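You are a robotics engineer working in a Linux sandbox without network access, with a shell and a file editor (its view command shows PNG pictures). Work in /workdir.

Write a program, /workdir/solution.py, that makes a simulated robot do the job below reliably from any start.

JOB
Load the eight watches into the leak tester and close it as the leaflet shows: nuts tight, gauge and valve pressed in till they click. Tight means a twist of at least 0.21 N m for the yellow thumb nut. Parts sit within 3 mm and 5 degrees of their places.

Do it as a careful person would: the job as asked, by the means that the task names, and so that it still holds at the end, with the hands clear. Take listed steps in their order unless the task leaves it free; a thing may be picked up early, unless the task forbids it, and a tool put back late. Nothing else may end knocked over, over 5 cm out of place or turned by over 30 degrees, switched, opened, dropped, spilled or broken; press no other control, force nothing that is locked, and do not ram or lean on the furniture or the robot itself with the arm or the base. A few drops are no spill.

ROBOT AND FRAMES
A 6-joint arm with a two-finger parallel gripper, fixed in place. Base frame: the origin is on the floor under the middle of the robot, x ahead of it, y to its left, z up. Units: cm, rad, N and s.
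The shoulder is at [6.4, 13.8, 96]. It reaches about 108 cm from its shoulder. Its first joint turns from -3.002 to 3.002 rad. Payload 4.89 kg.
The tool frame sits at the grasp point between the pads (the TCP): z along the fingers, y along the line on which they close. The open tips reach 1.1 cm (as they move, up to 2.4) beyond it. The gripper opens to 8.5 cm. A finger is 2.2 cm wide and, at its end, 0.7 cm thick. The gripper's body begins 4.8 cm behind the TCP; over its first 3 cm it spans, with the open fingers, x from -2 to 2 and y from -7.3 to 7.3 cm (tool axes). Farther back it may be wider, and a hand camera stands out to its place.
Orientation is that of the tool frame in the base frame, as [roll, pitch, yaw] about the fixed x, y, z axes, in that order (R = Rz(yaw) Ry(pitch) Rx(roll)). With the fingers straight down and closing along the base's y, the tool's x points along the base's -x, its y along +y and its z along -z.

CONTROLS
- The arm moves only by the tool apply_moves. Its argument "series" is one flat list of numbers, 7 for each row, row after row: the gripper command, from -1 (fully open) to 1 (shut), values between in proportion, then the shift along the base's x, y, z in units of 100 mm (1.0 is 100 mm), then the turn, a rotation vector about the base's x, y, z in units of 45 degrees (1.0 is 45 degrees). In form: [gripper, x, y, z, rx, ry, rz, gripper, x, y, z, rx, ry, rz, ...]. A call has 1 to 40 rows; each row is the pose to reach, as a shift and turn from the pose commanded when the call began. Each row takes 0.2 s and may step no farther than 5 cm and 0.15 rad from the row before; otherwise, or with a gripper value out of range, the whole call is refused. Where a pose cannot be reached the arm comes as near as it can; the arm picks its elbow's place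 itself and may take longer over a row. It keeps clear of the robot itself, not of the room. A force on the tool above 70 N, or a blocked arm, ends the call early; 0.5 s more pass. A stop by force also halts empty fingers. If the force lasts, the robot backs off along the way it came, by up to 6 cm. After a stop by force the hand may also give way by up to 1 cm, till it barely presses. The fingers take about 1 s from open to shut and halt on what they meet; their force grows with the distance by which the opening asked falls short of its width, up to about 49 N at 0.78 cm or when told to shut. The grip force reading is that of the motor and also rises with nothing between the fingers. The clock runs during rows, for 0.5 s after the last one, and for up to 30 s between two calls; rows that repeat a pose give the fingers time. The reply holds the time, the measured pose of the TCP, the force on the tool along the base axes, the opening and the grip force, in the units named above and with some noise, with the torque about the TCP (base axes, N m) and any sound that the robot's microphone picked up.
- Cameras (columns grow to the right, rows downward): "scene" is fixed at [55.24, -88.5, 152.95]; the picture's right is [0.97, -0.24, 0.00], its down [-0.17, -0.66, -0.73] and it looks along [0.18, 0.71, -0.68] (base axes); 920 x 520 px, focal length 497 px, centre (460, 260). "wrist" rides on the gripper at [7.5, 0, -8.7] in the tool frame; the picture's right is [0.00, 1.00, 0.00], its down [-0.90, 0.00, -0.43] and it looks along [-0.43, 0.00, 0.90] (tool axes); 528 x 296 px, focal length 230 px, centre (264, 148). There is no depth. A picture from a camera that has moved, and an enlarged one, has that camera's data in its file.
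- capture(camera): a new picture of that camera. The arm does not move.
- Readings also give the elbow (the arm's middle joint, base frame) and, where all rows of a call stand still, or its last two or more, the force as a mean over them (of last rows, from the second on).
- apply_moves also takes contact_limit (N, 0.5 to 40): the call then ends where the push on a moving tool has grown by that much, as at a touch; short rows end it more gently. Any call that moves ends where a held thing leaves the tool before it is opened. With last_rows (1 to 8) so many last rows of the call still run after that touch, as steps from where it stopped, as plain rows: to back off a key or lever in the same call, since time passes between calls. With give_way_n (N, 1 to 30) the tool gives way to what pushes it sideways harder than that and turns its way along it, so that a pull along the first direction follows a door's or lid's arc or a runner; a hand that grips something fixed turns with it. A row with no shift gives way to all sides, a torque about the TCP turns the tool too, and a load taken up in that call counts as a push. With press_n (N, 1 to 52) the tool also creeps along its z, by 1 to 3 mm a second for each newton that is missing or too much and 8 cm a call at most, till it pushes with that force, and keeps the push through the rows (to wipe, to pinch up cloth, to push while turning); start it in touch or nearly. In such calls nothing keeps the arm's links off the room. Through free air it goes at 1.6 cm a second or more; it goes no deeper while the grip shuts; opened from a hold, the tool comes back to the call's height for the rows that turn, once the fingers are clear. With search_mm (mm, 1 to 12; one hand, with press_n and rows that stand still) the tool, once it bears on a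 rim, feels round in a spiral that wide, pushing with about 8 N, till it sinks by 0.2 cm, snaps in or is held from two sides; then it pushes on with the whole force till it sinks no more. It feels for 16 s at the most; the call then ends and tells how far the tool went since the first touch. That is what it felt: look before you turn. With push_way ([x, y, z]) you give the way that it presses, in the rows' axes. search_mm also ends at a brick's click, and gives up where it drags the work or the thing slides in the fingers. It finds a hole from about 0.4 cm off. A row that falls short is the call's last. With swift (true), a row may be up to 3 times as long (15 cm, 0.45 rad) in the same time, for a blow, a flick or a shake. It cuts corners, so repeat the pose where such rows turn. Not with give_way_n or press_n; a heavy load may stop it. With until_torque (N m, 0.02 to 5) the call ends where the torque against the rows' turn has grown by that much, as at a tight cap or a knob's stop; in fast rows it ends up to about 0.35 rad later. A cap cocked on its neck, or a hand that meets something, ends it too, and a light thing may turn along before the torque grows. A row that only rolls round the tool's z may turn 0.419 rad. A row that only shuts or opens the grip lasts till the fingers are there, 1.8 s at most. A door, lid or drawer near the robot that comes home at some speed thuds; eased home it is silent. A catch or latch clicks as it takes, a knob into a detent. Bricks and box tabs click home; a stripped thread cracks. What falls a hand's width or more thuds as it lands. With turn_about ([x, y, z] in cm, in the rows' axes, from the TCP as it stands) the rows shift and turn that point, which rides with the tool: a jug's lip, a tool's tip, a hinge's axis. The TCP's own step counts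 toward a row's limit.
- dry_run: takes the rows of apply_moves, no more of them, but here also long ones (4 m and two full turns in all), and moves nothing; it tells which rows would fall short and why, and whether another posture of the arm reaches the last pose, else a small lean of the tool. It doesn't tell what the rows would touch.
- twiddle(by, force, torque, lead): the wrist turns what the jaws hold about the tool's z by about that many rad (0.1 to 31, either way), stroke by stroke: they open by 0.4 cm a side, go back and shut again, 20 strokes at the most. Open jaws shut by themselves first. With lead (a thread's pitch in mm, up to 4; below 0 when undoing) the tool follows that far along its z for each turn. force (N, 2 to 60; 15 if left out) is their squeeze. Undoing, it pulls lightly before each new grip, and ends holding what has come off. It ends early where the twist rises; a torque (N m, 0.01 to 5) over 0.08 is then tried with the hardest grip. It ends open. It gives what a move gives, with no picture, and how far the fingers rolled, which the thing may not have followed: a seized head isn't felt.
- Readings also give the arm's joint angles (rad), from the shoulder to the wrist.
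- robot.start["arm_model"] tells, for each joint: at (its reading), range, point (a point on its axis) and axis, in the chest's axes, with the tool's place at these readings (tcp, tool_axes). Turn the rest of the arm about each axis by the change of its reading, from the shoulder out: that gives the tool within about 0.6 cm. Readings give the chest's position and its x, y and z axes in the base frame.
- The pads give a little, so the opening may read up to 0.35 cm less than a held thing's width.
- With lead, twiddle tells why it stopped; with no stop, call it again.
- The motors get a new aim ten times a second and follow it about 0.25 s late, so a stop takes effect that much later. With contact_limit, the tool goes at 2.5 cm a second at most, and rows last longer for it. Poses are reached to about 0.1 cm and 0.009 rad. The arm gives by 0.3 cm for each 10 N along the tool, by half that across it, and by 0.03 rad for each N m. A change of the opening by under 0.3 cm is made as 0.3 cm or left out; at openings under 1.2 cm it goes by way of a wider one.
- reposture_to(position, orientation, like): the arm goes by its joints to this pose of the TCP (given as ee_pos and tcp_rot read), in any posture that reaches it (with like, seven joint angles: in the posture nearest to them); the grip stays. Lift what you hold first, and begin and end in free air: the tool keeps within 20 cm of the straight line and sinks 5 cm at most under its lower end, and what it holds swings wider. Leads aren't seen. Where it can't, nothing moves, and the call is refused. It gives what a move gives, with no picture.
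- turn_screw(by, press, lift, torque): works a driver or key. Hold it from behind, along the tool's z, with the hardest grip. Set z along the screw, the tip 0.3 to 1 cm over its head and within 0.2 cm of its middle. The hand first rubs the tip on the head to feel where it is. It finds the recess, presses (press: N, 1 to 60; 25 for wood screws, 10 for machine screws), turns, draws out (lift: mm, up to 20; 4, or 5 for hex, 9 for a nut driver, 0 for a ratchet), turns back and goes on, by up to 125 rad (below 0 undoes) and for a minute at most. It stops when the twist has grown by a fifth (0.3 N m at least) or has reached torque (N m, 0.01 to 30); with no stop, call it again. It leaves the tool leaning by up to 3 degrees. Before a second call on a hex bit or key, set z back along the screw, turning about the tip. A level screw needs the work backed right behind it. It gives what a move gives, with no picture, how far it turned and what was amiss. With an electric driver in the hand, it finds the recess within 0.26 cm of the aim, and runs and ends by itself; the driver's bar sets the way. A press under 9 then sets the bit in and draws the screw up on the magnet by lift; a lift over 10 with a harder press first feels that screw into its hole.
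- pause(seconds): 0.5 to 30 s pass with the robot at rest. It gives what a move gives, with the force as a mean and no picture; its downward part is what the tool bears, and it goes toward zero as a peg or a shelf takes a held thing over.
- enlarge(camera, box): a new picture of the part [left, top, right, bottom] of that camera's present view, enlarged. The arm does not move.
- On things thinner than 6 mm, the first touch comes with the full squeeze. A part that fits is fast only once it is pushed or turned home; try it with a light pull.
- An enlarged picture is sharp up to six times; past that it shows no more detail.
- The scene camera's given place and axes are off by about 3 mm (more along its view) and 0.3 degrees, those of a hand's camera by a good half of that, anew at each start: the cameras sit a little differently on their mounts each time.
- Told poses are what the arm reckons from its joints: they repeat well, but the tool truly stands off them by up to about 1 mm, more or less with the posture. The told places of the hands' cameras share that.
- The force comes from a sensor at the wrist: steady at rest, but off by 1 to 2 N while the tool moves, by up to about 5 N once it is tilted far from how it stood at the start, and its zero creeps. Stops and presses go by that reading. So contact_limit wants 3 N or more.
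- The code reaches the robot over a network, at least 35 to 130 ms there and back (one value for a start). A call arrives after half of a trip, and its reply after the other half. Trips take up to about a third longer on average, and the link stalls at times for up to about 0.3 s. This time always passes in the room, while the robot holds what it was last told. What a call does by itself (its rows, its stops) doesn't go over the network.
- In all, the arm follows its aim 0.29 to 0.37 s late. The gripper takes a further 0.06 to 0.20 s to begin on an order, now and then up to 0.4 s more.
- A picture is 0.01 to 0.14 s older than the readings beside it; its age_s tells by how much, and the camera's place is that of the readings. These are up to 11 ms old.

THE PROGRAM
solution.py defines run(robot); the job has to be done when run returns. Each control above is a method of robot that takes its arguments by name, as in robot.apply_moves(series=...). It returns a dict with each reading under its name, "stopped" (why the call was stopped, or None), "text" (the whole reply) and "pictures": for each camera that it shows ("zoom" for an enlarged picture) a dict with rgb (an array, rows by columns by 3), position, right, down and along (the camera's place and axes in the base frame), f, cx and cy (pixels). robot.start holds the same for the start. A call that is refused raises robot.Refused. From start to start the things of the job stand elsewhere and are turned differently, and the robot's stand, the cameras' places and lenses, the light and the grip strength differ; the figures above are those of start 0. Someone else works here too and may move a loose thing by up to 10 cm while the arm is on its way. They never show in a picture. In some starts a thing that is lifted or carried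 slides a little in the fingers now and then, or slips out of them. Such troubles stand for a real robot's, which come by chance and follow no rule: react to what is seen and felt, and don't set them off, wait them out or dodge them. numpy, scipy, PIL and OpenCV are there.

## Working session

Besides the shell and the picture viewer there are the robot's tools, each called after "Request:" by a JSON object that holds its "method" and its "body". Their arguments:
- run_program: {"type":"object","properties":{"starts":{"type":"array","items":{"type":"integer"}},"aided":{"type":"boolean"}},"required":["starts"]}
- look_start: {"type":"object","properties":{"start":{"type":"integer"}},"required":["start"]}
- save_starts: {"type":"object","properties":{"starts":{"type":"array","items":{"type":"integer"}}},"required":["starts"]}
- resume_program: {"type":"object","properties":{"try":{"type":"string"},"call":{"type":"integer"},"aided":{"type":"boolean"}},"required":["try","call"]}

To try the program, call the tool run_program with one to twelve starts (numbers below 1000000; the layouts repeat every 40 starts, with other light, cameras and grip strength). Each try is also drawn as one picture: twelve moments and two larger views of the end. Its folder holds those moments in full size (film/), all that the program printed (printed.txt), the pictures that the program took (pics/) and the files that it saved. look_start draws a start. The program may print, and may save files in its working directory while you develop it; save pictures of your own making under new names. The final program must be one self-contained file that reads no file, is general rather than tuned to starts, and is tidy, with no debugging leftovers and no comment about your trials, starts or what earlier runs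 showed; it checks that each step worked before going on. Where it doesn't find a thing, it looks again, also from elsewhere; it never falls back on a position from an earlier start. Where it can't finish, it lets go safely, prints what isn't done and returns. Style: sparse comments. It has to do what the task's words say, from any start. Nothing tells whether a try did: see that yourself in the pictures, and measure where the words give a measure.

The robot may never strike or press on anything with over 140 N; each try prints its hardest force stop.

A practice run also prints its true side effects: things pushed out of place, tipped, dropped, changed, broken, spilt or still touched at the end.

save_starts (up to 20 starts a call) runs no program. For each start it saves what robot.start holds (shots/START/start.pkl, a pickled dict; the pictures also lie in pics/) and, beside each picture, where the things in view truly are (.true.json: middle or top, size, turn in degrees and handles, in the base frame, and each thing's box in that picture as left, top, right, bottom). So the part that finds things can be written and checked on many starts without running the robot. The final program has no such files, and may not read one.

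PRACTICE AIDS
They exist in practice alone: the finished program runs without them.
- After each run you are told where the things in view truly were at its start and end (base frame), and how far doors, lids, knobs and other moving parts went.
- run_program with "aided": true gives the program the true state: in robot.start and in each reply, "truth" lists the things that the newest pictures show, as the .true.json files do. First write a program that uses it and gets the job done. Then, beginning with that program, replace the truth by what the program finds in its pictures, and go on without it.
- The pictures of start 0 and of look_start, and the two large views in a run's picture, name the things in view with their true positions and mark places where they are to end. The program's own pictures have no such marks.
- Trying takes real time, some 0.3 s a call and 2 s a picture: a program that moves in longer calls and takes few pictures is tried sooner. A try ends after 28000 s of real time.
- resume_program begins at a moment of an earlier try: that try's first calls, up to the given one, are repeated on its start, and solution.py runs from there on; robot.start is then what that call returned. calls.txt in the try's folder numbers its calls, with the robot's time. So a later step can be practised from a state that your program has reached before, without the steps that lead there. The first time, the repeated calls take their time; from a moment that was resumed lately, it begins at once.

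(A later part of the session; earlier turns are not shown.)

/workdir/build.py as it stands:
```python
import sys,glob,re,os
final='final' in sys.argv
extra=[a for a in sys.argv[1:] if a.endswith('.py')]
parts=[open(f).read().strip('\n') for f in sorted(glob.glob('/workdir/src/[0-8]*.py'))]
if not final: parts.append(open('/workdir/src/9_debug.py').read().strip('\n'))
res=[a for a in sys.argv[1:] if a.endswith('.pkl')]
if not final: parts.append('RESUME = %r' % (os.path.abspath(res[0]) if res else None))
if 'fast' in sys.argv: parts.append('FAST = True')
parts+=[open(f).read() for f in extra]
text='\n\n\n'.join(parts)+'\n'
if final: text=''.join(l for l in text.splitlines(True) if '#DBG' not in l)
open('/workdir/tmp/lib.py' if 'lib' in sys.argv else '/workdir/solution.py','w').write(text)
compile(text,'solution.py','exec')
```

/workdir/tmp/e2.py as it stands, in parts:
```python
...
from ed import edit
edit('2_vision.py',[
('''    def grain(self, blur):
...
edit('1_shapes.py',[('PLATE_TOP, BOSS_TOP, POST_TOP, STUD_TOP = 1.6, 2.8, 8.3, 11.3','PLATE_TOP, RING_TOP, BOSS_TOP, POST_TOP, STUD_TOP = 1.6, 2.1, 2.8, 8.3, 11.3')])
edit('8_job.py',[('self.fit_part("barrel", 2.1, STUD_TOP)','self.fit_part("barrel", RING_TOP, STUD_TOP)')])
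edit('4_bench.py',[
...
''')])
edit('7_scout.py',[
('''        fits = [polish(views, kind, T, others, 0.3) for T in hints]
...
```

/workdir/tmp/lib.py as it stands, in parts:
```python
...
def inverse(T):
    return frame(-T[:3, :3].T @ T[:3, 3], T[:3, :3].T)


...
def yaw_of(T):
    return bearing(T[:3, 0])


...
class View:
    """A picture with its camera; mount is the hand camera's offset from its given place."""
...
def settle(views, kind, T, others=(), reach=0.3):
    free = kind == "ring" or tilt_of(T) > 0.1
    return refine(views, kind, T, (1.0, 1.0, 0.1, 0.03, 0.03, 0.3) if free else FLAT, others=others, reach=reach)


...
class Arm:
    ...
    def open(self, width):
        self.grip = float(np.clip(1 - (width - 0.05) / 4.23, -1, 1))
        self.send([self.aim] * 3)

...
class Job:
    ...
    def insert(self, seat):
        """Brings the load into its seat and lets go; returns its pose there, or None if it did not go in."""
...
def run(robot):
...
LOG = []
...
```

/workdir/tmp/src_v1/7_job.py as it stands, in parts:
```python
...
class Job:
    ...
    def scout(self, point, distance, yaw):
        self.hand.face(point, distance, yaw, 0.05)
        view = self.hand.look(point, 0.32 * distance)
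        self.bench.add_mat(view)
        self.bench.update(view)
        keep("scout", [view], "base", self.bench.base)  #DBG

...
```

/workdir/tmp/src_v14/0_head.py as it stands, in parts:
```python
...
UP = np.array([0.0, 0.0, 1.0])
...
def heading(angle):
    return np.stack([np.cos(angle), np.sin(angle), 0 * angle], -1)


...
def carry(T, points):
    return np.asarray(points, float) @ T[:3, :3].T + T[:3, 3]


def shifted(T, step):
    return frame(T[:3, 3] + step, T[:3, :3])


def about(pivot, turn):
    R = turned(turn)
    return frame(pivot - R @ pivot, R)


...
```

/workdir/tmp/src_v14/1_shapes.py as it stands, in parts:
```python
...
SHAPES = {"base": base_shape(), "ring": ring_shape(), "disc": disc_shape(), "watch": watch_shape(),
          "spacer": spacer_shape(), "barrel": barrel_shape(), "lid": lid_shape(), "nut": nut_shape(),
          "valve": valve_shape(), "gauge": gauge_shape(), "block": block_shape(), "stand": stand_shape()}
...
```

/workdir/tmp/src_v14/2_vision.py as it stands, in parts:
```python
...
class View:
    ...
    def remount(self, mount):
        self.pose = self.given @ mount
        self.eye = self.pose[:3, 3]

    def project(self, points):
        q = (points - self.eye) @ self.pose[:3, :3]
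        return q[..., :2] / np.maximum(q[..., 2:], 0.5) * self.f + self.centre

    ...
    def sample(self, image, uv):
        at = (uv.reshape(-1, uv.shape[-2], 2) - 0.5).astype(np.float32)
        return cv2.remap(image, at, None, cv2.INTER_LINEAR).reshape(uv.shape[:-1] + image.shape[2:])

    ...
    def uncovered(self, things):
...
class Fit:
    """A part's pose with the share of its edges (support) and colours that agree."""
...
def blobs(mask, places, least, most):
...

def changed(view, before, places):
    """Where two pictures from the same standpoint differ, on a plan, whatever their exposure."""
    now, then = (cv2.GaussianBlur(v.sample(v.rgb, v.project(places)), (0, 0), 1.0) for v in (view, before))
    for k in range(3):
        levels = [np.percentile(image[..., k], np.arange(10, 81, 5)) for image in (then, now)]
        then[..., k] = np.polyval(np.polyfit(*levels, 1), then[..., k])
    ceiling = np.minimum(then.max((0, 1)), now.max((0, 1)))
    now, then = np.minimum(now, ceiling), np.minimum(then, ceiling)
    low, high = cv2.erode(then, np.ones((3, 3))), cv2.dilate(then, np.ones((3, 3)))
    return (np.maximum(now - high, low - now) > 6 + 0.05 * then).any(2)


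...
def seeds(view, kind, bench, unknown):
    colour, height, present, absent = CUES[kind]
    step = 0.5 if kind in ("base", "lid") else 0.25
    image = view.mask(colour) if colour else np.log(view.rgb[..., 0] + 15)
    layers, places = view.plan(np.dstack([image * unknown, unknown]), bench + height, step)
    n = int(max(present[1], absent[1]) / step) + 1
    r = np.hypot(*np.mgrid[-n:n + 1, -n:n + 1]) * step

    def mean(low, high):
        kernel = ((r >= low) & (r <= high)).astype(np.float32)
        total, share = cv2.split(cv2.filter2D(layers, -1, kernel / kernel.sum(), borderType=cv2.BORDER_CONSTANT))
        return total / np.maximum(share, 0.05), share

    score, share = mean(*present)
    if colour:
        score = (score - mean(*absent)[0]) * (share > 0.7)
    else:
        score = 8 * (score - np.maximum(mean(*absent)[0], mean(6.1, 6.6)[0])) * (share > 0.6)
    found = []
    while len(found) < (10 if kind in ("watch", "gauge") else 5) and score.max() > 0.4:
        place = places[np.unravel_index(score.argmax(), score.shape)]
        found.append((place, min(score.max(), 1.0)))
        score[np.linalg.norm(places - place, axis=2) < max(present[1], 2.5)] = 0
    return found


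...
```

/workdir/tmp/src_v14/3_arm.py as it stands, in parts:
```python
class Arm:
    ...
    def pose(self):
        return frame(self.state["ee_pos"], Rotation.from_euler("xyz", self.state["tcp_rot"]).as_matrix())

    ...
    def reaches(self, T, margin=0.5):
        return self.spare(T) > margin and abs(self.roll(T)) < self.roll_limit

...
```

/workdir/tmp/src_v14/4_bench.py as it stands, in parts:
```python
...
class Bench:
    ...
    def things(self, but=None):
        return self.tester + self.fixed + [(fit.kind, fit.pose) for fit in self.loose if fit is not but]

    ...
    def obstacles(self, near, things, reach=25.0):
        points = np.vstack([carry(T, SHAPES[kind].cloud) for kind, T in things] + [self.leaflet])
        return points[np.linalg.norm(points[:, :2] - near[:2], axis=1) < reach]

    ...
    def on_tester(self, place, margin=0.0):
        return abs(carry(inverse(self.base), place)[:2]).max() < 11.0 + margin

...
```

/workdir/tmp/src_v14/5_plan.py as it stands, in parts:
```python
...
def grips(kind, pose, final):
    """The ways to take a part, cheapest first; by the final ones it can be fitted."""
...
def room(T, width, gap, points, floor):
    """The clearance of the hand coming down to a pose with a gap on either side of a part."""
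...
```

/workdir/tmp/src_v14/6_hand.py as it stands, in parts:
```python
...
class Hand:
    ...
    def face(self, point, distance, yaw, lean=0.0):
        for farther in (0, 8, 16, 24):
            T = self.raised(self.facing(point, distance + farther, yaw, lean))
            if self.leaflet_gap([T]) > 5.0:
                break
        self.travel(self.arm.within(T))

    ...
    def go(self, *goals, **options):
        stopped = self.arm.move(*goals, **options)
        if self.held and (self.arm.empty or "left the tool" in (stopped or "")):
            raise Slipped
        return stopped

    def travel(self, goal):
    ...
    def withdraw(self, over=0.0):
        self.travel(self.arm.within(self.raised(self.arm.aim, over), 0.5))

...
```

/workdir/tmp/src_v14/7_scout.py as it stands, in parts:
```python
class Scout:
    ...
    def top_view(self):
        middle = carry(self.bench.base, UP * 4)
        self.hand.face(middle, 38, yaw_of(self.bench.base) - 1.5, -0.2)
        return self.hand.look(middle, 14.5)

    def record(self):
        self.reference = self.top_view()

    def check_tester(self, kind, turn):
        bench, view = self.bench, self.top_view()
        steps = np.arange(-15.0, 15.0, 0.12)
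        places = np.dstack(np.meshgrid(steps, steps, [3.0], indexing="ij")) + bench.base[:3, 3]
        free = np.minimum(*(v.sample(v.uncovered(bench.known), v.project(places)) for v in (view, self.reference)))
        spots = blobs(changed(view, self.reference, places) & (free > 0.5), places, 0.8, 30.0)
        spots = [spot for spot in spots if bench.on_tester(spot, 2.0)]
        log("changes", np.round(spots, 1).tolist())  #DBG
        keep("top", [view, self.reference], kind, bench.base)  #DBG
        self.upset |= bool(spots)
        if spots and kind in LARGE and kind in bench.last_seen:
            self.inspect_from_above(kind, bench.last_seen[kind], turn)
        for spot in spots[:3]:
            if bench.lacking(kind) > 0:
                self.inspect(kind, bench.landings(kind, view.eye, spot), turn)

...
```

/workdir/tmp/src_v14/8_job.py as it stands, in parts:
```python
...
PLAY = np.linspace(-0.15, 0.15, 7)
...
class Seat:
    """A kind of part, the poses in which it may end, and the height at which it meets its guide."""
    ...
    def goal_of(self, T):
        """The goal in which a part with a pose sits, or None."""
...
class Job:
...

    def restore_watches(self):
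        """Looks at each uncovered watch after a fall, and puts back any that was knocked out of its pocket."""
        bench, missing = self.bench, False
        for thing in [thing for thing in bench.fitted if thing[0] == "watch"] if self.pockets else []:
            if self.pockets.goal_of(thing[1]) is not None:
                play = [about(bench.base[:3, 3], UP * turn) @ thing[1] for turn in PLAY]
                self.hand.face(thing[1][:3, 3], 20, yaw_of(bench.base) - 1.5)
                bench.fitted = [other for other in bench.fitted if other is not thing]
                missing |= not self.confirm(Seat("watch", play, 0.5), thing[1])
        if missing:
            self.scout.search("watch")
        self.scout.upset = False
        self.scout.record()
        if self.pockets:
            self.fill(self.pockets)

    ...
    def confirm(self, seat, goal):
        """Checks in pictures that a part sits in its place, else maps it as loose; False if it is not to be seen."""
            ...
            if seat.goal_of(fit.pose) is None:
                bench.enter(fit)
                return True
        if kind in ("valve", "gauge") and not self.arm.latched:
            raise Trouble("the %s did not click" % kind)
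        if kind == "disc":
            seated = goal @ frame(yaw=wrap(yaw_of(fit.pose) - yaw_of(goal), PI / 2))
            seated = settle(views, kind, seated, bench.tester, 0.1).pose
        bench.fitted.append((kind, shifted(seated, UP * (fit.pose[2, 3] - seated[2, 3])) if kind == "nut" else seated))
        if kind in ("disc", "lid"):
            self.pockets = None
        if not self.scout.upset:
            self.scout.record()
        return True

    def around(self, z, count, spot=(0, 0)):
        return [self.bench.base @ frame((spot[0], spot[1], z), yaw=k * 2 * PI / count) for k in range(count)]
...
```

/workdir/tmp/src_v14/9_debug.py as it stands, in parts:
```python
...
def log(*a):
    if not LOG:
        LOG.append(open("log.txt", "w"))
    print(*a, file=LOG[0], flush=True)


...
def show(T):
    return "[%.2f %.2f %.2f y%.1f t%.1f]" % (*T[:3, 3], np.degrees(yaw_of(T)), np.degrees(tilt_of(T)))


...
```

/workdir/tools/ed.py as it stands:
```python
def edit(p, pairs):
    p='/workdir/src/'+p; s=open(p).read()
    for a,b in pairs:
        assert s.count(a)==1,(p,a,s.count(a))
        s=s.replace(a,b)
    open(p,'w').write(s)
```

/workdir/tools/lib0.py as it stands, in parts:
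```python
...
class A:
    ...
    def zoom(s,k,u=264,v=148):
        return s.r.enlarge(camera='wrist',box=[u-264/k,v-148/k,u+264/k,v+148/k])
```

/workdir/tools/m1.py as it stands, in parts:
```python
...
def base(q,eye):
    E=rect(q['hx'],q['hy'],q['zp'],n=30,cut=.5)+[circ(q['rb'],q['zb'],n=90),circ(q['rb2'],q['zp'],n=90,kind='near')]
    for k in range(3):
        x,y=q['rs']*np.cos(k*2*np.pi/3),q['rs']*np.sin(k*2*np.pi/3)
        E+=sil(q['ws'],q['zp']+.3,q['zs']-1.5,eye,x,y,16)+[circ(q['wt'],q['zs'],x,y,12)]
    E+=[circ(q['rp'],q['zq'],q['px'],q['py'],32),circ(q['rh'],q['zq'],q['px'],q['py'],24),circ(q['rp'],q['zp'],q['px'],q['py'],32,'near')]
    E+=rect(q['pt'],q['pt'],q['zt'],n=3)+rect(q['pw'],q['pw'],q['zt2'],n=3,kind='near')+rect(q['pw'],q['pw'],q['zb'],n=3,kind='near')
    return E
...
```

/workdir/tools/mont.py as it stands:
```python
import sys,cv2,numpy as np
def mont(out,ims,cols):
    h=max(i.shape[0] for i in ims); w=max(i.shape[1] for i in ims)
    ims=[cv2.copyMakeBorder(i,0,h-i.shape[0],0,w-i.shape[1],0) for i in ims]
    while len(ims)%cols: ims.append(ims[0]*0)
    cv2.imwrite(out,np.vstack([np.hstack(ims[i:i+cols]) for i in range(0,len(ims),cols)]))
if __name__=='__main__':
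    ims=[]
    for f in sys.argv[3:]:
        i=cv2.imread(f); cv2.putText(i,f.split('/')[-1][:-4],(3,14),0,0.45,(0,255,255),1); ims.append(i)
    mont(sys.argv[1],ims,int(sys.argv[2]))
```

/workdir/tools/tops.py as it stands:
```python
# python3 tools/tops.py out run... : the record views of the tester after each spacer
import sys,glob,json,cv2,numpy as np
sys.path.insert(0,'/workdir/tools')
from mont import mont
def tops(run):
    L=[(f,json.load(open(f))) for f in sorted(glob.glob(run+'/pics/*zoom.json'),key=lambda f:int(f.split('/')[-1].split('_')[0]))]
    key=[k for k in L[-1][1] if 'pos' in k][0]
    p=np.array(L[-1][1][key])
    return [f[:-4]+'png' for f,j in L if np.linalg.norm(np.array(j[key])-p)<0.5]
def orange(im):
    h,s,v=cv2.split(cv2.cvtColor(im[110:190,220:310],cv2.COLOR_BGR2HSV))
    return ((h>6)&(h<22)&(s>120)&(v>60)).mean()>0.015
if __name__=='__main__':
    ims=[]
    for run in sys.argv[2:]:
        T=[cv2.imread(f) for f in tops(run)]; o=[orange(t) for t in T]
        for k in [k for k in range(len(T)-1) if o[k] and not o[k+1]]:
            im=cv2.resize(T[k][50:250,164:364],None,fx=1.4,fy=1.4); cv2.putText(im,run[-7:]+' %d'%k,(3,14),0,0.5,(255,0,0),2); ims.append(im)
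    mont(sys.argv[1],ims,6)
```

View /workdir/tmp/a.png

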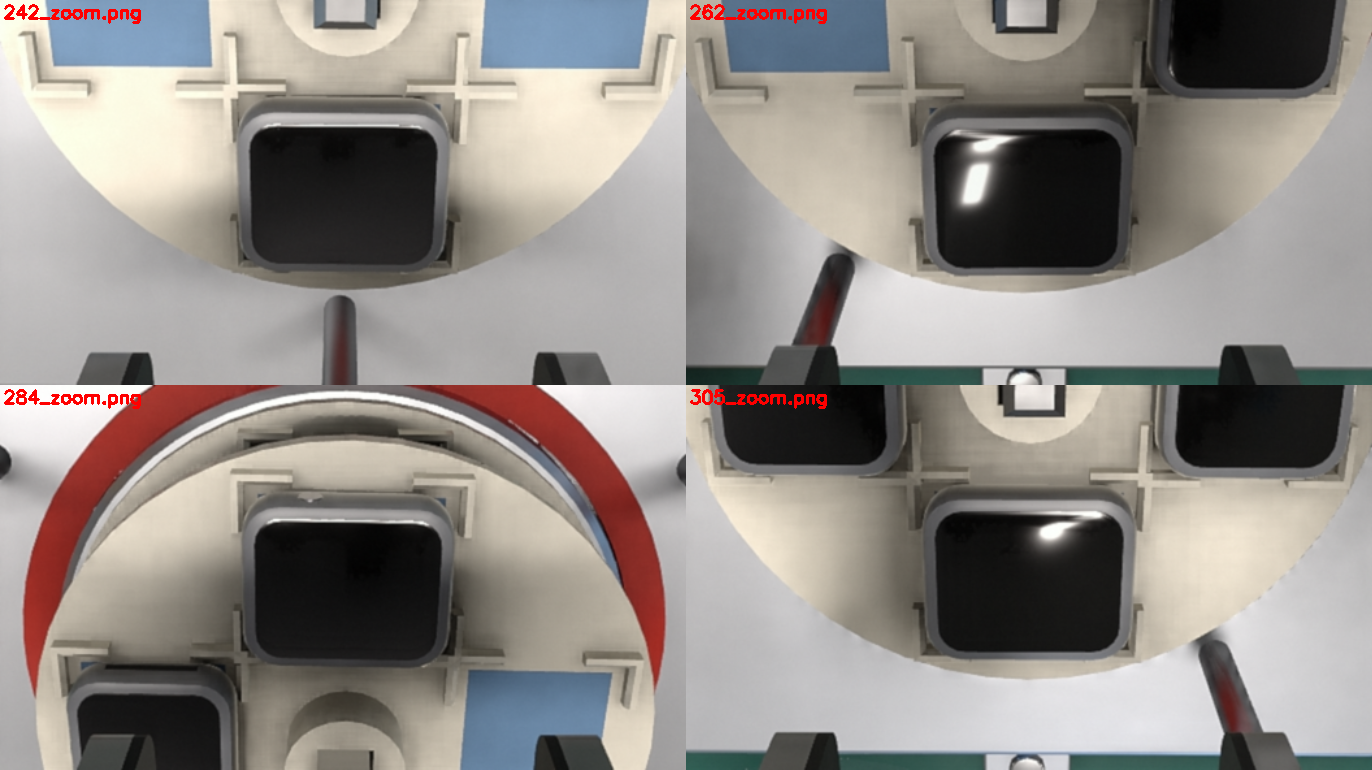

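```bash
cd /workdir
python3 build.py lib && cat > tmp/t41.py <<'E'
import sys,glob,json,pickle,cv2,numpy as np
sys.path.insert(0,'/workdir/tmp')
import lib; from lib import *
lib.LOG.append(open('/dev/null','w'))
from multiprocessing import Pool
def picmap(run):
    calls=[l.split() for l in open(run+'/calls.txt')]
    pc=[int(c[0]) for c in calls if c[3] in('capture','enlarge')]
    pics=sorted([f for f in glob.glob(run+'/pics/*.png') if not f.split('/')[-1].startswith('000')],key=lambda f:int(f.split('/')[-1].split('_')[0]))
    return dict(zip(pc,pics)) if len(pc)==len(pics) else {}
def load(f):
    p=json.load(open(f[:-3]+'json')); p['rgb']=cv2.imread(f)[...,::-1].copy(); return p
def one(run):
    out=[]; m=picmap(run)
    for c in sorted(glob.glob(run+'/c*.pkl')):
        s=pickle.load(open(c,'rb'))
        if not s['done'] or s['done'][-1] not in('lower watches','lower spacer','upper watches','upper spacer','barrel') or s['calls'] not in m: continue
        v=View(load(m[s['calls']]),s['mount'],s['gain'],level=s.get('level',70))
        F=s['bench']['fitted']; others=[('base',s['bench']['base'])]+F
        zd=max(T[2,3] for k,T in F if k=='disc')
        for k,T in F:
            if k=='watch' and T[2,3]>zd:
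                f=settle([v],'watch',T,[o for o in others if o[1] is not T],0.3)
                off=inverse(T)@f.pose
                out.append((run[5:],s['done'][-1],m[s['calls']][-12:-9],f.merit,f.support,f.colour,f.seen,np.linalg.norm(off[:2,3]),abs(yaw_of(off))))
    return out
if __name__=='__main__':
    runs=sum((sorted(glob.glob('runs/%s_*'%r)) for r in sys.argv[1:]),[])
    R=sum(Pool(8).map(one,runs),[])
    A=np.array([r[3:] for r in R]); print(len(A))
    for n,a in zip('merit support colour seen off yaw'.split(),A.T): print(n,np.percentile(a,[0,0.5,2,10,50,90,98,99.5,100]).round(2))
    for r in sorted(R,key=lambda r:r[3])[:6]+sorted(R,key=lambda r:-r[7])[:6]: print(r[:3],np.round(r[3:],2))
E
python3 tmp/t41.py 036 039 044 050 053 054; sed -n 1,235p src/4_bench.py
```

```text
1420
merit [0.36 0.39 0.43 0.49 0.67 0.79 0.83 0.86 0.89]
support [0.4  0.48 0.5  0.57 0.71 0.8  0.84 0.86 0.89]
colour [0.57 0.59 0.61 0.63 0.78 1.   1.   1.   1.  ]
seen [100. 100. 100. 100. 100. 100. 100. 100. 100.]
off [0.   0.01 0.01 0.03 0.08 0.14 0.17 0.2  0.22]
yaw [0.   0.   0.   0.   0.01 0.04 0.06 0.08 0.15]
('053_start455', 'lower watches', '197') [3.6e-01 4.7e-01 6.2e-01 1.0e+02 8.0e-02 9.0e-02]
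('054_start484', 'upper spacer', '454') [3.7e-01 4.8e-01 6.1e-01 1.0e+02 7.0e-02 3.0e-02]
('053_start457', 'lower watches', '187') [3.7e-01 4.6e-01 6.4e-01 1.0e+02 1.4e-01 6.0e-02]
('053_start455', 'barrel', '387') [3.8e-01 4.9e-01 6.2e-01 1.0e+02 1.0e-01 3.0e-02]
('053_start455', 'upper spacer', '351') [3.8e-01 5.0e-01 6.1e-01 1.0e+02 1.0e-01 3.0e-02]
('044_start375', 'lower spacer', '250') [3.8e-01 4.9e-01 6.3e-01 1.0e+02 1.0e-02 6.0e-02]
('050_start424', 'upper spacer', '329') [8.1e-01 8.1e-01 1.0e+00 1.0e+02 2.2e-01 4.0e-02]
('053_start457', 'barrel', '381') [4.6e-01 4.9e-01 7.5e-01 1.0e+02 2.1e-01 1.0e-02]
('054_start484', 'lower spacer', '273') [6.1e-01 6.3e-01 7.8e-01 1.0e+02 2.0e-01 3.0e-02]
('039_start217', 'upper spacer', '340') [6.6e-01 6.6e-01 8.1e-01 1.0e+02 2.0e-01 7.0e-02]
('036_start175', 'upper spacer', '313') [8.e-01 8.e-01 1.e+00 1.e+02 2.e-01 4.e-02]
('054_start509', 'lower watches', '201') [7.6e-01 7.6e-01 1.0e+00 1.0e+02 2.0e-01 3.0e-02]
COUNTS = {"ring": 1, "disc": 2, "lid": 1, "block": 1, "barrel": 1, "nut": 3, "spacer": 2, "valve": 1, "gauge": 1,
          "watch": 8}
CELLS = np.dstack(np.meshgrid(np.arange(-30.0, 130), np.arange(-120.0, 120), [BENCH], indexing="ij"))


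def mat_cells(view):
    ahead = (CELLS - view.eye) @ view.pose[:3, 2] > 5
    return (view.sample(view.mask("mat"), view.project(CELLS)) > 0.6) & ahead


def cells_of(points, fine=1):
    cells = np.round((points[:, :2] - CELLS[0, 0, :2]) * fine).astype(int)
    return tuple(np.clip(cells, 0, np.array(CELLS.shape[:2]) * fine - 1).T)


def widened(image, cells):
    return cv2.dilate(image, cv2.getStructuringElement(cv2.MORPH_ELLIPSE, (2 * cells + 1,) * 2))


def largest(mask):
    count, labels, stats, _ = cv2.connectedComponentsWithStats(mask.astype(np.uint8))
    return labels == 1 + stats[1:, cv2.CC_STAT_AREA].argmax() if count > 1 else mask


def overlapping(kind, place, fits):
    body = {"lid": 7.4, "block": 2.0, "gauge": 1.0, "watch": 1.9}
    return [fit for fit in fits if np.linalg.norm((fit.middle - place)[:2])
            < 0.75 * sum(body.get(k, SHAPES[k].radius) for k in (kind, fit.kind))]


class Bench:
    """What is known to lie where: the tester with its fitted parts, the loose parts, the leaflet."""

    def __init__(self, base):
        self.base, self.z = base, base[2, 3]
        self.loose, self.fitted, self.fixed, self.used_spots = [], [], [], []
        self.mat = np.zeros(CELLS.shape[:2], bool)
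        self.leaflet = np.zeros((0, 3))
        self.leaflet_foot, self.last_seen = None, {}

    def add_mat(self, view):
        self.mat |= cv2.morphologyEx(mat_cells(view).astype(np.uint8), cv2.MORPH_OPEN, np.ones((3, 3))) > 0
        self.outline = cv2.convexHull(CELLS[largest(self.mat)][:, :2].astype(np.float32))

    def inland(self, place):
        return cv2.pointPolygonTest(self.outline, (float(place[0]), float(place[1])), True)

    def find_leaflet(self, view):
        """Takes the lower edge of the large bare patch behind the tester for the leaflet's foot."""
        local = np.dstack(np.meshgrid(np.arange(12.5, 42, 0.5), np.arange(-32, 32, 0.5), [0.0], indexing="ij"))
        white = view.sample(view.mask("white") * view.uncovered(self.tester), view.project(carry(self.base, local)))
        patch = largest(cv2.morphologyEx((white > 0.5).astype(np.uint8), cv2.MORPH_OPEN, np.ones((2, 2))) > 0)
        hull = cv2.convexHull(local[patch][:, :2].astype(np.float32)) if patch.sum() > 150 else np.zeros((0, 1, 2))
        corners = cv2.approxPolyDP(hull, 1.0, True)[:, 0] if len(hull) else []
        sides = [(a, b) for a, b in zip(corners, np.roll(corners, -1, 0))
                 if a[1] - b[1] > max(18, 2 * abs(a[0] - b[0]))]
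        if sides:
            a, b = (np.append(p, 0.0) for p in max(sides, key=lambda side: side[0][1] - side[1][1]))
            along = unit(b - a)
            self.leaflet_foot = carry(self.base, [a - 2 * along, b + 2 * along])
            slope = self.base[:3, :3] @ np.cross(UP, along) * 0.45 + UP
            foot = np.linspace(*self.leaflet_foot, 45)
            self.leaflet = np.vstack([foot + slope * h for h in np.arange(0.0, 30.0)])
            log("leaflet", a, b)  #DBG

    def behind_leaflet(self, place):
        if self.leaflet_foot is None:
            return False
        a, b = self.leaflet_foot
        return np.cross(b - a, place - a)[2] > 0 and -0.15 < (place - a) @ (b - a) / ((b - a) @ (b - a)) < 1.15

    @property
    def tester(self):
        return [("base", self.base)] + self.fitted

    @property
    def fallen(self):
        return [fit for fit in self.loose if fit.inspected and self.on_tester(fit.middle, 1.0)]

    @property
    def ceiling(self):
        tops = [carry(fit.pose, SHAPES[fit.kind].cloud)[:, 2].max() for fit in self.loose if fit.inspected]
        return max(tops + [self.z + STUD_TOP]) + 2.0

    def things(self, but=None):
        return self.tester + self.fixed + [(fit.kind, fit.pose) for fit in self.loose if fit is not but]

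    def all_of(self, kind):
        return sorted((fit for fit in self.loose if fit.kind == kind), key=lambda fit: -fit.rank)

    def sure_of(self, kind):
        return [fit for fit in self.sure if fit.kind == kind]

    def lacking(self, kind):
        return self.wanted(kind) - len(self.sure_of(kind))

    def obstacles(self, near, things, reach=25.0):
        points = np.vstack([carry(T, SHAPES[kind].cloud) for kind, T in things] + [self.leaflet])
        return points[np.linalg.norm(points[:, :2] - near[:2], axis=1) < reach]

    def heights(self, things, fine):
        points = self.obstacles(self.base[:3, 3], things, 200.0)
        heights = np.full(np.array(self.mat.shape) * fine, self.z, np.float32)
        np.maximum.at(heights, cells_of(points, fine), points[:, 2])
        return heights

    def relief(self):
        """The height to stay above at each half centimetre. Any low part may be anywhere, the barrel near its place."""
        barrels = [("barrel", shifted(fit.pose, 10 * heading(a)))
                   for fit in self.all_of("barrel") for a in np.arange(16) * PI / 8]
        return np.maximum(widened(self.heights(self.things() + barrels, 2), 3), self.z + 3.5)

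    def landings(self, kind, eye, place):
        """Where a fallen part seen toward a place may have its middle: on or round what lies there, or higher."""
        path = eye + np.outer(np.arange(8.0, 120.0, 0.25), unit(place - eye))
        heights, shape = self.heights(self.tester + self.known, 1), SHAPES[kind]
        lowest = np.minimum(cv2.medianBlur(heights, 3), self.z + (RING_TOP if kind == "barrel" else np.inf))
        tops = lowest, widened(heights, int(shape.radius)) + 4.0 * (kind == "barrel")
        ends = [(path[:, 2] < top[cells_of(path)] + shape.height / 2 + 0.4).argmax() for top in tops]
        stride = 18 if kind in LARGE else 8
        return path[np.arange(ends[0], ends[1] - stride // 2, -stride)]

    def oddities(self, view, kind):
        things, colour, radius = self.tester + self.fixed + self.known, CUES[kind][0], SHAPES[kind].radius
        odd = view.mask("bare") * (1 - view.mask("blue")) * view.uncovered([(k, T) for k, T in things if k != "lid"])
        if colour in ("red", "orange", "gold", "blue"):
            alike = [(k, T) for k, T in things if k in CUES and CUES[k][0] == colour]
            odd = np.maximum(odd, view.mask(colour) * view.uncovered(alike))
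        odd, places = view.plan(odd, self.z + 1.0, 0.15)
        inside = np.zeros(self.mat.shape, np.uint8)
        cv2.fillConvexPoly(inside, (self.outline[:, 0] - CELLS[0, 0, :2])[:, ::-1].astype(np.int32), 1)
        inside = cv2.erode(inside, np.ones((3, 3)))[cells_of(places.reshape(-1, 3))].reshape(odd.shape)
        spots = blobs(odd * inside > 0.5, places, 0.4 * radius, 1.3 * radius + 1.5)
        return [spot for spot in spots if not self.behind_leaflet(spot)]

    def free_spots(self, part, hip):
        taken = ~self.mat
        taken[cells_of(self.obstacles(hip, self.things(part), 150.0))] = True
        space = cv2.distanceTransform((~taken).astype(np.uint8), cv2.DIST_L2, 5)[::2, ::2] - SHAPES[part.kind].radius
        spots, away = CELLS[::2, ::2] * [1, 1, 0] + UP * self.z, np.linalg.norm(CELLS[::2, ::2, :2] - hip[:2], axis=2)
        cost = np.linalg.norm(spots - part.middle, axis=2) - 6 * np.minimum(space, 5.0) + 10 * np.maximum(away - 86, 0)
        cost += sum(12 * (np.linalg.norm(spots - used, axis=2) < 5) for used in self.used_spots)
        margin, farthest = (0.8, 97.0) if part.kind in LARGE else (2.0, 86.0)
        good = (space > margin) & (away > 50) & (away < farthest)
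        return spots[good][np.argsort(cost[good])]

    def near(self, fit):
        things = self.tester + [(other.kind, other.pose) for other in self.sure if other is not fit]
        return [(kind, T) for kind, T in things if apart(T, fit.pose) < SHAPES[kind].radius + 12]

    @property
    def sure(self):
        return [fit for fit in self.loose if fit.rank > 0.9]

    @property
    def known(self):
        return [(fit.kind, fit.pose) for fit in self.sure]

    def shown(self, view, fit, load):
        probes = fit.middle + 0.9 * min(SHAPES[fit.kind].radius, 7.4) * heading(np.arange(12) * PI / 6)
        return view.sees(probes, self.near(fit) + load).mean()

    def on_tester(self, place, margin=0.0):
        return abs(carry(inverse(self.base), place)[:2]).max() < 11.0 + margin

    def possible(self, place):
        return self.inland(place) > 0.5 and not self.behind_leaflet(place) and not self.on_tester(place)

    def update(self, view, load=()):
        load = list(load)
        for fit in list(self.loose):
            if self.shown(view, fit, load) > 0.8:
                again = settle([view], fit.kind, fit.pose, self.near(fit) + load)
                unlike = again.merit < 0.35 and (again.support < 0.45 or again.colour < 0.3)
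                if again.support < 0.3 if fit.inspected else unlike:
                    self.forget(fit)
                elif view.scale(fit.middle) > 0.9 * fit.scale and not fit.inspected:
                    fit.pose, fit.scale = again.pose, view.scale(fit.middle)
        for kinds in (LARGE, SMALL):
            sure, found = [fit for fit in self.sure if kinds is SMALL or fit.kind != "block"], []
            unknown = view.uncovered(self.tester + self.known + load + (self.fixed if kinds is SMALL else []))
            for kind in (kind for kind in kinds if self.wanted(kind, load)):
                for place, cue in seeds(view, kind, self.z, unknown):
                    if self.possible(place) and not overlapping(kind, place, sure):
                        fit = match(view, kind, place, self.z, 1.5 if kind == "gauge" else 0.9, self.tester + load)
                        fit.rank, fit.scale = fit.merit + 0.3 * cue, view.scale(place)
                        if self.possible(fit.middle) and self.shown(view, fit, load) > 0.6:
                            found.append(fit)
            for fit in sorted(found, key=lambda fit: -fit.rank):
                rivals = overlapping(fit.kind, fit.middle, self.loose)
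                if fit.rank > max([0.8 if kinds is LARGE else 0.62] + [rival.rank + 0.02 for rival in rivals]):
                    self.loose = [other for other in self.loose if other not in rivals] + [fit]
        self.loose = [fit for kind in COUNTS for k, fit in enumerate(self.all_of(kind))
                      if k < self.wanted(kind, load) or fit.rank > 0.9]

    def vacate(self, fit):
        self.loose.remove(fit)
        self.mat |= np.linalg.norm(CELLS[..., :2] - fit.middle[:2], axis=2) < SHAPES[fit.kind].radius + 1.5

    def forget(self, fit):
        log("forget", fit)  #DBG
        self.loose.remove(fit)
        self.last_seen[fit.kind] = fit.middle

    def examine(self, fit, views, afresh=False):
        """Measures a part in close pictures; False if they do not bear it out."""
        near = self.near(fit)
        best = refit(views, fit.kind, fit.pose, near, fit.inspected)
        if (afresh or best.merit < 0.7) and not fit.inspected:
            other = match(views[0], fit.kind, fit.middle, self.z, others=near)
            best = other if other.merit > best.merit + 0.05 else best
        log("close", best, "was", show(fit.pose))  #DBG
        keep("close", views, fit.kind, best.pose)  #DBG
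        if best.support < 0.45 if fit.inspected else best.merit < 0.7:
            self.forget(fit)
            return False
        fit.pose, fit.rank, fit.scale = best.pose, max(fit.rank, best.merit + 0.3), views[0].scale(fit.middle)
        return True

    def enter(self, fit):
        fit.rank, fit.inspected = 1.4, True
        if fit.kind in ("spacer", "barrel") and fit.pose[:3, 2] @ (UP - unit(fit.middle) * [0.2, 0.2, 0]) < 0:
            fit.pose = overturned(fit.kind, fit.pose)
        if tilt_of(fit.pose) * SHAPES[fit.kind].radius < 0.15 and abs(fit.pose[2, 3] - self.z) < 0.2:
            fit.pose = frame([*fit.pose[:2, 3], self.z], yaw=yaw_of(fit.pose))
        doubtful = overlapping(fit.kind, fit.middle, [other for other in self.loose if other not in self.sure])
        self.loose = [other for other in self.loose if other not in doubtful] + [fit]

    def neighbours(self, fit):
        gaps = [(apart(other.pose, fit.pose) - SHAPES[other.kind].radius, other) for other in self.loose
                if other is not fit and other.kind != "block"]
        return [other for gap, other in sorted(gaps, key=lambda pair: pair[0]) if gap < 8.0]

    def wanted(self, kind, load=()):
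        return COUNTS[kind] - sum(other == kind for other, _ in self.fitted + list(load))
```

```bash
cd /workdir && cat > tmp/t42.py <<'E'
import sys
sys.path[:0]=['/workdir/tmp','/workdir/tools']
from t41 import *
from tops import tops
x,y=np.meshgrid(np.arange(-1.8,1.81,0.12),np.arange(-2.1,2.11,0.12),indexing='ij')
FOOT=np.dstack([x,y,1.0+0*x])
def one(run):
    T=tops(run); cs=sorted(glob.glob(run+'/c*.pkl'),key=lambda f:int(f.split('/c')[-1][:-4]))
    if len(T)!=22: return []
    s=pickle.load(open(cs[-1],'rb')); F=s['bench']['fitted']; out=[]
    V=[View(load(t),s['mount'],s['gain'],level=s.get('level',70)) for t in T[:16]]
    rng=np.random.default_rng(0)
    for i in range(3,15):
        if F[i-1][0]=='disc': continue
        zd=max(S[2,3] for k,S in F[:i] if k=='disc')
        for k,S in F[:i-1]:
            if k=='watch' and S[2,3]>zd:
                P=carry(S,FOOT)
                a=changed(V[i],V[i-1],P).mean(); fake=[]
                for d in (0.3,0.5,1.0):
                    w=View(load(T[i]),s['mount'],s['gain']); w.given=shifted(w.given,d*heading(rng.uniform(0,6.28))); w.remount(s['mount'])
                    fake.append(changed(w,V[i-1],P).mean())
                out.append((run[5:],F[i-1][0],T[i][-12:-9],a,*fake))
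    return out
if __name__=='__main__':
    runs=sum((sorted(glob.glob('runs/%s_*'%r)) for r in sys.argv[1:]),[])
    R=sum(Pool(8).map(one,runs),[]); print(len(R),len({r[0] for r in R}))
    for kind in('watch','spacer','barrel'):
        A=np.array([r[3:] for r in R if r[1]==kind])
        for n,a in zip('same 0.3 0.5 1.0'.split(),A.T): print(kind,n,np.percentile(a,[0,2,10,50,90,98,100]).round(2))
E
python3 tmp/t42.py 036 039 044 050 053 054
```

```text
multiprocessing.pool.RemoteTraceback: 
"""
Traceback (most recent call last):
  File "/workdir/tmp/t42.py", line 8, in one
    T=tops(run); cs=sorted(glob.glob(run+'/c*.pkl'),key=lambda f:int(f.split('/c')[-1][:-4]))
  File "/workdir/tools/tops.py", line 7, in tops
    key=[k for k in L[-1][1] if 'pos' in k][0]
                    ~^^^^
IndexError: list index out of range
"""

The above exception was the direct cause of the following exception:

Traceback (most recent call last):
  File "/workdir/tmp/t42.py", line 27, in <module>
    R=sum(Pool(8).map(one,runs),[]); print(len(R),len({r[0] for r in R}))
          ~~~~~~~~~~~^^^^^^^^^^
IndexError: list index out of range
```

```bash
cd /workdir && sed -i "s|^    T=tops(run); cs|    if not glob.glob(run+'/pics/*zoom.json'): return []\n    T=tops(run); cs|" tmp/t42.py && python3 tmp/t42.py 036 039 044 050 053 054 2>&1 | tail -14; df -h /workdir | tail -1
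```

```text
96 4
watch same [0.   0.   0.   0.01 0.07 0.16 0.2 ]
watch 0.3 [0.12 0.15 0.21 0.35 0.48 0.54 0.63]
watch 0.5 [0.31 0.33 0.35 0.5  0.59 0.67 0.67]
watch 1.0 [0.58 0.58 0.6  0.67 0.78 0.82 0.84]
spacer same [0.   0.   0.   0.   0.01 0.01 0.02]
spacer 0.3 [0.2  0.2  0.22 0.3  0.45 0.51 0.51]
spacer 0.5 [0.32 0.35 0.4  0.51 0.67 0.72 0.73]
spacer 1.0 [0.42 0.51 0.59 0.65 0.77 0.81 0.81]
barrel same [0.   0.   0.   0.   0.   0.01 0.01]
barrel 0.3 [0.22 0.23 0.23 0.28 0.45 0.53 0.56]
barrel 0.5 [0.31 0.32 0.37 0.47 0.6  0.63 0.63]
barrel 1.0 [0.55 0.56 0.57 0.66 0.7  0.72 0.72]
/dev/vda        252G   25G   57G  31% /
```

```bash
cd /workdir && python3 - <<'E'
import sys; sys.path.insert(0,'tools')
from ed import edit
edit('2_vision.py',[('''    found = []
    while len(found) < (10 if kind in ("watch", "gauge") else 5) and score.max() > 0.4:
        place = places[np.unravel_index(score.argmax(), score.shape)]
        found.append((place, min(score.max(), 1.0)))
        score[np.linalg.norm(places - place, axis=2) < max(present[1], 2.5)] = 0
    return found
''','''    return summits(score, places, 10 if kind in ("watch", "gauge") else 5, max(present[1], 2.5))
'''),
('''def changed(view, before, places):''','''def summits(score, places, count, spacing):
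    found = []
    while len(found) < count and score.max() > 0.4:
        place = places[np.unravel_index(score.argmax(), score.shape)]
        found.append((place, min(score.max(), 1.0)))
        score = score * (np.linalg.norm(places - place, axis=2) >= spacing)
    return found


def changed(view, before, places):''')])
edit('7_scout.py',[('''    def record(self):
        self.reference = self.top_view()
''','''    def changes(self, view, z):
        steps = np.arange(-15.0, 15.0, 0.12)
        places = np.dstack(np.meshgrid(steps, steps, [z - self.bench.z], indexing="ij")) + self.bench.base[:3, 3]
        return changed(view, self.reference, places), places

    def record(self, watches=()):
        """Takes a new picture of the tester to compare with, unless one of some watches has stirred since the last."""
        view = self.top_view()
        for T in watches:
            mask, places = self.changes(view, T[2, 3] + SHAPES["watch"].height)
            log("stirred %.2f" % mask[np.linalg.norm(places[..., :2] - T[:2, 3], axis=2) < 2.2].mean())  #DBG
            self.upset |= mask[np.linalg.norm(places[..., :2] - T[:2, 3], axis=2) < 2.2].mean() > 0.12
        if not self.upset:
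            self.reference = view
'''),
('''        steps = np.arange(-15.0, 15.0, 0.12)
        places = np.dstack(np.meshgrid(steps, steps, [3.0], indexing="ij")) + bench.base[:3, 3]
        free = np.minimum(*(v.sample(v.uncovered(bench.known), v.project(places)) for v in (view, self.reference)))
        spots = blobs(changed(view, self.reference, places) & (free > 0.5), places, 0.8, 30.0)
        spots = [spot for spot in spots if bench.on_tester(spot, 2.0)]
''','''        mask, places = self.changes(view, bench.z + 3.0)
        for seen in (view, self.reference):
            mask &= seen.sample(seen.uncovered(bench.known), seen.project(places)) > 0.5
        spots = [spot for spot in blobs(mask, places, 0.8, 30.0) if bench.on_tester(spot, 2.0)][:3]
        if kind == "watch":
            filled = cv2.GaussianBlur(mask.astype(np.float32), (0, 0), 8.0)
            filled -= 0.015 * np.linalg.norm(places - bench.base[:3, 3], axis=2)
            spots += [place for place, _ in summits(filled, places, 5, 2.0)
                      if bench.on_tester(place) and all(np.linalg.norm(place - spot) > 1.0 for spot in spots)]
'''),
('''        for spot in spots[:3]:
''','''        for spot in spots:
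''')])
edit('8_job.py',[('''        """Looks at each uncovered watch after a fall, and puts back any that was knocked out of its pocket."""
        bench, missing = self.bench, False
        for thing in [thing for thing in bench.fitted if thing[0] == "watch"] if self.pockets else []:
            if self.pockets.goal_of(thing[1]) is not None:
                play = [about(bench.base[:3, 3], UP * turn) @ thing[1] for turn in PLAY]
                self.hand.face(thing[1][:3, 3], 20, yaw_of(bench.base) - 1.5)
                bench.fitted = [other for other in bench.fitted if other is not thing]
                missing |= not self.confirm(Seat("watch", play, 0.5), thing[1])
''','''        """Looks closely at each uncovered watch, and puts back any that has left its pocket."""
        bench, missing = self.bench, False
        for watch in self.uncovered_watches():
            play = [about(bench.base[:3, 3], UP * turn) @ watch for turn in PLAY]
            self.hand.face(watch[:3, 3], 20, yaw_of(bench.base) - 1.5)
            bench.fitted = [(kind, T) for kind, T in bench.fitted if T is not watch]
            missing |= not self.confirm(Seat("watch", play, 0.5), watch)
'''),
('''    def restore_watches(self):''','''    def uncovered_watches(self):
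        watches = [T for kind, T in self.bench.fitted if kind == "watch"]
        return [T for T in watches if self.pockets and self.pockets.goal_of(T) is not None]

    def restore_watches(self):'''),
('''        bench.fitted.append((kind, shifted(seated, UP * (fit.pose[2, 3] - seated[2, 3])) if kind == "nut" else seated))
        if kind in ("disc", "lid"):
            self.pockets = None
        if not self.scout.upset:
            self.scout.record()
''','''        if kind in ("disc", "lid"):
            self.pockets = None
        earlier = self.uncovered_watches()
        bench.fitted.append((kind, shifted(seated, UP * (fit.pose[2, 3] - seated[2, 3])) if kind == "nut" else seated))
        if not self.scout.upset:
            self.scout.record(earlier)
''')])
E
python3 build.py lib && cat > tmp/t43.py <<'E'
import sys
sys.path[:0]=['/workdir/tmp','/workdir/tools']
from t41 import *
from tops import tops
def share(a,b,base,S):
    steps=np.arange(-15.0,15.0,0.12)
    places=np.dstack(np.meshgrid(steps,steps,[S[2,3]+1.1-base[2,3]],indexing='ij'))+base[:3,3]
    return changed(a,b,places)[np.linalg.norm(places[...,:2]-S[:2,3],axis=2)<2.2].mean()
def one(run):
    if not glob.glob(run+'/pics/*zoom.json'): return []
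    m=picmap(run); T=tops(run); out=[]; rng=np.random.default_rng(0)
    if not m: return []
    for c in glob.glob(run+'/c*.pkl'):
        s=pickle.load(open(c,'rb'))
        if not s['done'] or s['done'][-1] not in('lower watches','lower spacer','upper watches','upper spacer','barrel') or m.get(s['calls']) not in T: continue
        i=T.index(m[s['calls']]); F=s['bench']['fitted']; base=s['bench']['base']
        V=[View(load(t),s['mount'],s['gain']) for t in T[i-1:i+1]]
        zd=max(S[2,3] for k,S in F if k=='disc')
        for k,S in F[:-1]:
            if k=='watch' and S[2,3]>zd:
                fake=[]
                for d in (0.3,0.5):
                    w=View(load(T[i]),s['mount'],s['gain']); w.given=shifted(w.given,d*heading(rng.uniform(0,6.28))); w.remount(s['mount'])
                    fake.append(share(w,V[0],base,S))
                out.append((run[5:],F[-1][0],T[i][-12:-9],share(V[1],V[0],base,S),*fake,share(V[1],V[0],base,F[-1][1])))
    return out
if __name__=='__main__':
    runs=sum((sorted(glob.glob('runs/%s_*'%r)) for r in sys.argv[1:]),[])
    R=sum(Pool(8).map(one,runs),[]); print(len(R),len({r[0] for r in R}))
    for kind in('watch','spacer','barrel'):
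        A=np.array([r[3:] for r in R if r[1]==kind])
        for n,a in zip('same 0.3 0.5 new'.split(),A.T): print(kind,n,np.percentile(a,[0,2,10,50,90,98,100]).round(2))
E
python3 tmp/t43.py 036 039 044 050 053 054 2>&1 | tail -14
```

```text
1260 70
watch same [0.   0.   0.   0.   0.01 0.07 0.14]
watch 0.3 [0.   0.03 0.16 0.29 0.44 0.52 0.62]
watch 0.5 [0.16 0.25 0.32 0.51 0.64 0.69 0.71]
watch new [0.93 0.94 0.95 0.97 0.98 0.98 0.99]
spacer same [0.   0.   0.   0.   0.   0.01 0.01]
spacer 0.3 [0.08 0.13 0.17 0.28 0.43 0.49 0.54]
spacer 0.5 [0.22 0.25 0.3  0.51 0.64 0.67 0.73]
spacer new [0.29 0.3  0.31 0.32 0.34 0.36 0.36]
barrel same [0.   0.   0.   0.   0.   0.01 0.03]
barrel 0.3 [0.09 0.14 0.18 0.29 0.44 0.5  0.54]
barrel 0.5 [0.25 0.26 0.32 0.52 0.65 0.69 0.72]
barrel new [0.   0.   0.   0.   0.01 0.02 0.02]
```

```bash
cd /workdir && sed -i 's/< 2.2\].mean() > 0.12/< 2.2].mean() > 0.08/' src/7_scout.py && sed -n 1,60p src/5_plan.py && cat tmp/drop.py | head -40
```

```text
# Width between the pads, height of the fingertips over the foot, distance from the axis, number of headings.
HOLDS = {"ring": (0.94, 0.08, 7.28, 24), "barrel": (0.61, 5.3, 7.145, 24), "disc": (2.4, 0.85, 0, 4),
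         "watch": (3.9, 0.2, 0, 2), "spacer": (2.4, 0.25, 0, 12), "lid": (3.0, 1.5, 0, 12),
         "nut": (2.9, 0.55, 0, 14), "gauge": (4.4, 2.0, 0, 12), "valve": (2.0, 2.2, 0, 12)}
LEANS = (0.0, 0.15, 0.3, 0.45, 0.6, 0.75, 0.9)
# The tilts at which a part may be set down, best first. From the small ones it tips upright.
RESTS = {"watch": (0.0, 0.5, 1.1, PI / 2, PI), "nut": (0.0, 0.35, PI / 2, PI), "spacer": (0.0, 0.7, PI / 2),
         "valve": (LYING["valve"][0][0], PI), "gauge": (LYING["gauge"][0][0], 0.0, PI / 2, PI)}


class Grip:
    """A way to hold a part: the tool's pose in the part's frame, the part's width, and a cost."""

    def __init__(self, tool, width, cost):
        self.tool, self.width, self.cost = tool, width, cost

    def before(self, part, distance):
        """A tool pose on the way in to a part; a barrel on its side is entered through its open end."""
        pick = part.pose @ self.tool
        endwise = part.kind == "barrel" and tilt_of(part.pose) > 0.7
        return pick @ frame(-UP * 1.4 * distance) if endwise else above(pick, distance)

    def like(self, other):
        _, across, along = (self.tool[:3, :3] * other.tool[:3, :3]).sum(0)
        return abs(across) > 0.93 and along > 0.96 and np.linalg.norm((self.tool - other.tool)[:3, 3]) < 0.6


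def pinch(spot, yaw, lean, width):
    """The tool with the lowest corner of its pads at the height of a spot and the pads over it."""
    R = pointing(yaw, lean)
    tip = spot + heading(yaw) * 1.1 * np.cos(lean) * np.clip(lean / 0.8, -1, 1) + UP * 1.1 * abs(np.sin(lean))
    return frame(tip - R[:, 2] * tip_reach(width), R)


def upright_across(axis):
    return unit(UP - axis * axis[2])


def above(pick, height):
    """A pose on the way down to a pick, along which the fingers pass the part."""
    return shifted(pick, upright_across(pick[:3, 1]) * height)


def lying_grips(kind, pose, final):
    found, stem = [], bearing(-pose[:3, 2])
    spots = ((3.1, 2.0), (1.45, 1.6), (3.9, 2.0), (-0.2, 0.9)) if kind == "valve" else ((2.8, 4.4), (3.2, 4.4))
    for rank, (along, width) in enumerate(spots[:1] if final else spots):
        middle = carry(pose, UP * along)
        for lean in np.arange(-0.6, 0.9, 0.1):
            rest = abs(tilt_of(pose) - lean)
            depth = 0.5 + 0.11 * along if kind == "valve" else 0.9 + 0.6 * abs(np.sin(lean)) - 0.3 * rank
            for side in (1, -1) if rest < 0.87 or not final else ():
                tool = pinch(middle - UP * depth, stem + (side < 0) * PI, side * lean, width)
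                cost = 0.5 * abs(lean) + (1.2 * rest if final else 0.3 * rank) + 0.1 * (side * lean > 0)
                found.append(Grip(inverse(pose) @ tool, width, cost))
    if kind == "valve" and not final:
        for yaw, aside, lean in product((stem + PI / 2, stem - PI / 2), (0.0, 0.8, -0.8), (0.0, 0.4, -0.4)):
            tool = pinch(carry(pose, UP * 1.9) + heading(yaw) * aside - UP * 0.7, yaw, lean, 3.8)
            found.append(Grip(inverse(pose) @ tool, 3.8, 1.2 + 0.3 * abs(aside) + abs(lean)))
    return found
import random
RNG = random.Random()
_go = Hand.go
DROPS = Counter()


def test_go(self, *goals, **options):
    """Practice only: lets go on purpose on the way to the tester, to exercise the recovery."""
    if self.held and len(goals) > 6 and self.bench.on_tester(goals[-1][:3, 3], 3.0):
        kind = self.held.kind
        key = kind, len(self.bench.fitted)
        if not DROPS:
            RNG.seed(SEED + int(abs(self.bench.base[:2, 3]).sum()))
            DROPS[None] = 1
        DROPS[key] += 1
        if DROPS[key] == 1 and RNG.random() < CHANCE.get(kind, 0):
            over = [k for k, T in enumerate(goals) if self.bench.on_tester((T @ self.held.pose)[:3, 3], 0.0)]
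            k = RNG.choice(over) if over and RNG.random() < OVER else RNG.randrange(1, len(goals))
            _go(self, *goals[:k + 1], **options)
            if kind in SMALL and RNG.random() < TUMBLE:
                T = self.arm.aim
                S = about(T[:3, 3], T[:3, 1] * RNG.choice((-1, 1)) * RNG.uniform(0.3, 0.7)) @ T
                self.arm.move(self.arm.within(self.raised(S) if not self.bench.on_tester(T[:3, 3], 10) else self.raised(shifted(S, UP * 2))))
            self.arm.grip = max(-1.0, 1 - (self.held.width + 1.6) / 4.23)
            self.arm.move(*goals[k + 1:k + 3] if self.arm.aim is goals[k] else [self.arm.aim], rest=4, pace=2.5)
            log("TESTDROP", kind)
            raise Slipped
    return _go(self, *goals, **options)


Hand.go = test_go
_choose = Job.choose


def test_choose(self, kind, goals):
    for p in [p for p in self.bench.loose if p.inspected and tilt_of(p.pose) > 0.5 and p.kind == kind == "watch" and not self.bench.on_tester(p.middle, 1.0)]:
        plan = self.planner.direct(p, goals) or self.planner.indirect(p, goals)
        log("TESTRIGHT", p, plan is not None)
        if plan:
            return plan
```

```bash
cd /workdir && cat > tmp/stir.py <<'E'
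import random
RNG = random.Random()
_insert = Job.insert
STIRS = Counter()


def test_insert(self, seat):
    """Practice only: takes a fitted watch out of its pocket without telling the map."""
    goal = _insert(self, seat)
    bench, hand, arm = self.bench, self.hand, self.arm
    if not STIRS:
        RNG.seed(int(abs(bench.base[:2, 3]).sum() * 7))
        STIRS[None] = 1
        self.when = {RNG.choice((4, 6, 6)), RNG.choice((11, 12, 12, 13))}
    n = len(bench.fitted)
    if goal is not None and n in self.when and not STIRS[n]:
        STIRS[n] = 1
        back = arm.aim
        T = RNG.choice(self.uncovered_watches())
        part = Fit("watch", T)
        points = bench.obstacles(T[:3, 3], [t for t in bench.things() if t[1] is not T] + [(seat.kind, goal)])
        grip = next(g for g in grips("watch", T, True) if arm.reaches(T @ g.tool) and room(T @ g.tool, 3.9, 0.3, points, bench.z) > 0.02)
        pick = T @ grip.tool
        arm.open(4.6)
        hand.travel(shifted(pick, UP * 3.5))
        hand.go(pick, pace=0.5, contact_limit=5.0)
        arm.open(3.6)
        s = RNG.choice((-1, 1))
        if n == 13:
            move = about(bench.base[:3, 3], UP * s * RNG.uniform(0.12, 0.4))
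        else:
            move = about(bench.base[:3, 3], UP * s * RNG.uniform(0.1, 0.6)) @ shifted(about(T[:3, 3], UP * s * RNG.uniform(0, 0.3)), T[:3, 0] * RNG.choice((0.3, 0.6, 0.8, 1.5)))
        arm.move(shifted(pick, UP * 1.3), shifted(move @ pick, UP * 1.3), shifted(move @ pick, UP * 0.5), pace=0.5, contact_limit=4.0)
        arm.open(4.5)
        log("TESTSTIR", n, show(T), show(arm.pose @ inverse(grip.tool)))
        hand.withdraw()
        hand.travel(back)
    return goal


Job.insert = test_insert
_steps = Job.steps
Job.steps = lambda self: _steps(self)[:9]
E
python3 build.py tmp/stir.py
```

```text
(no output)
```

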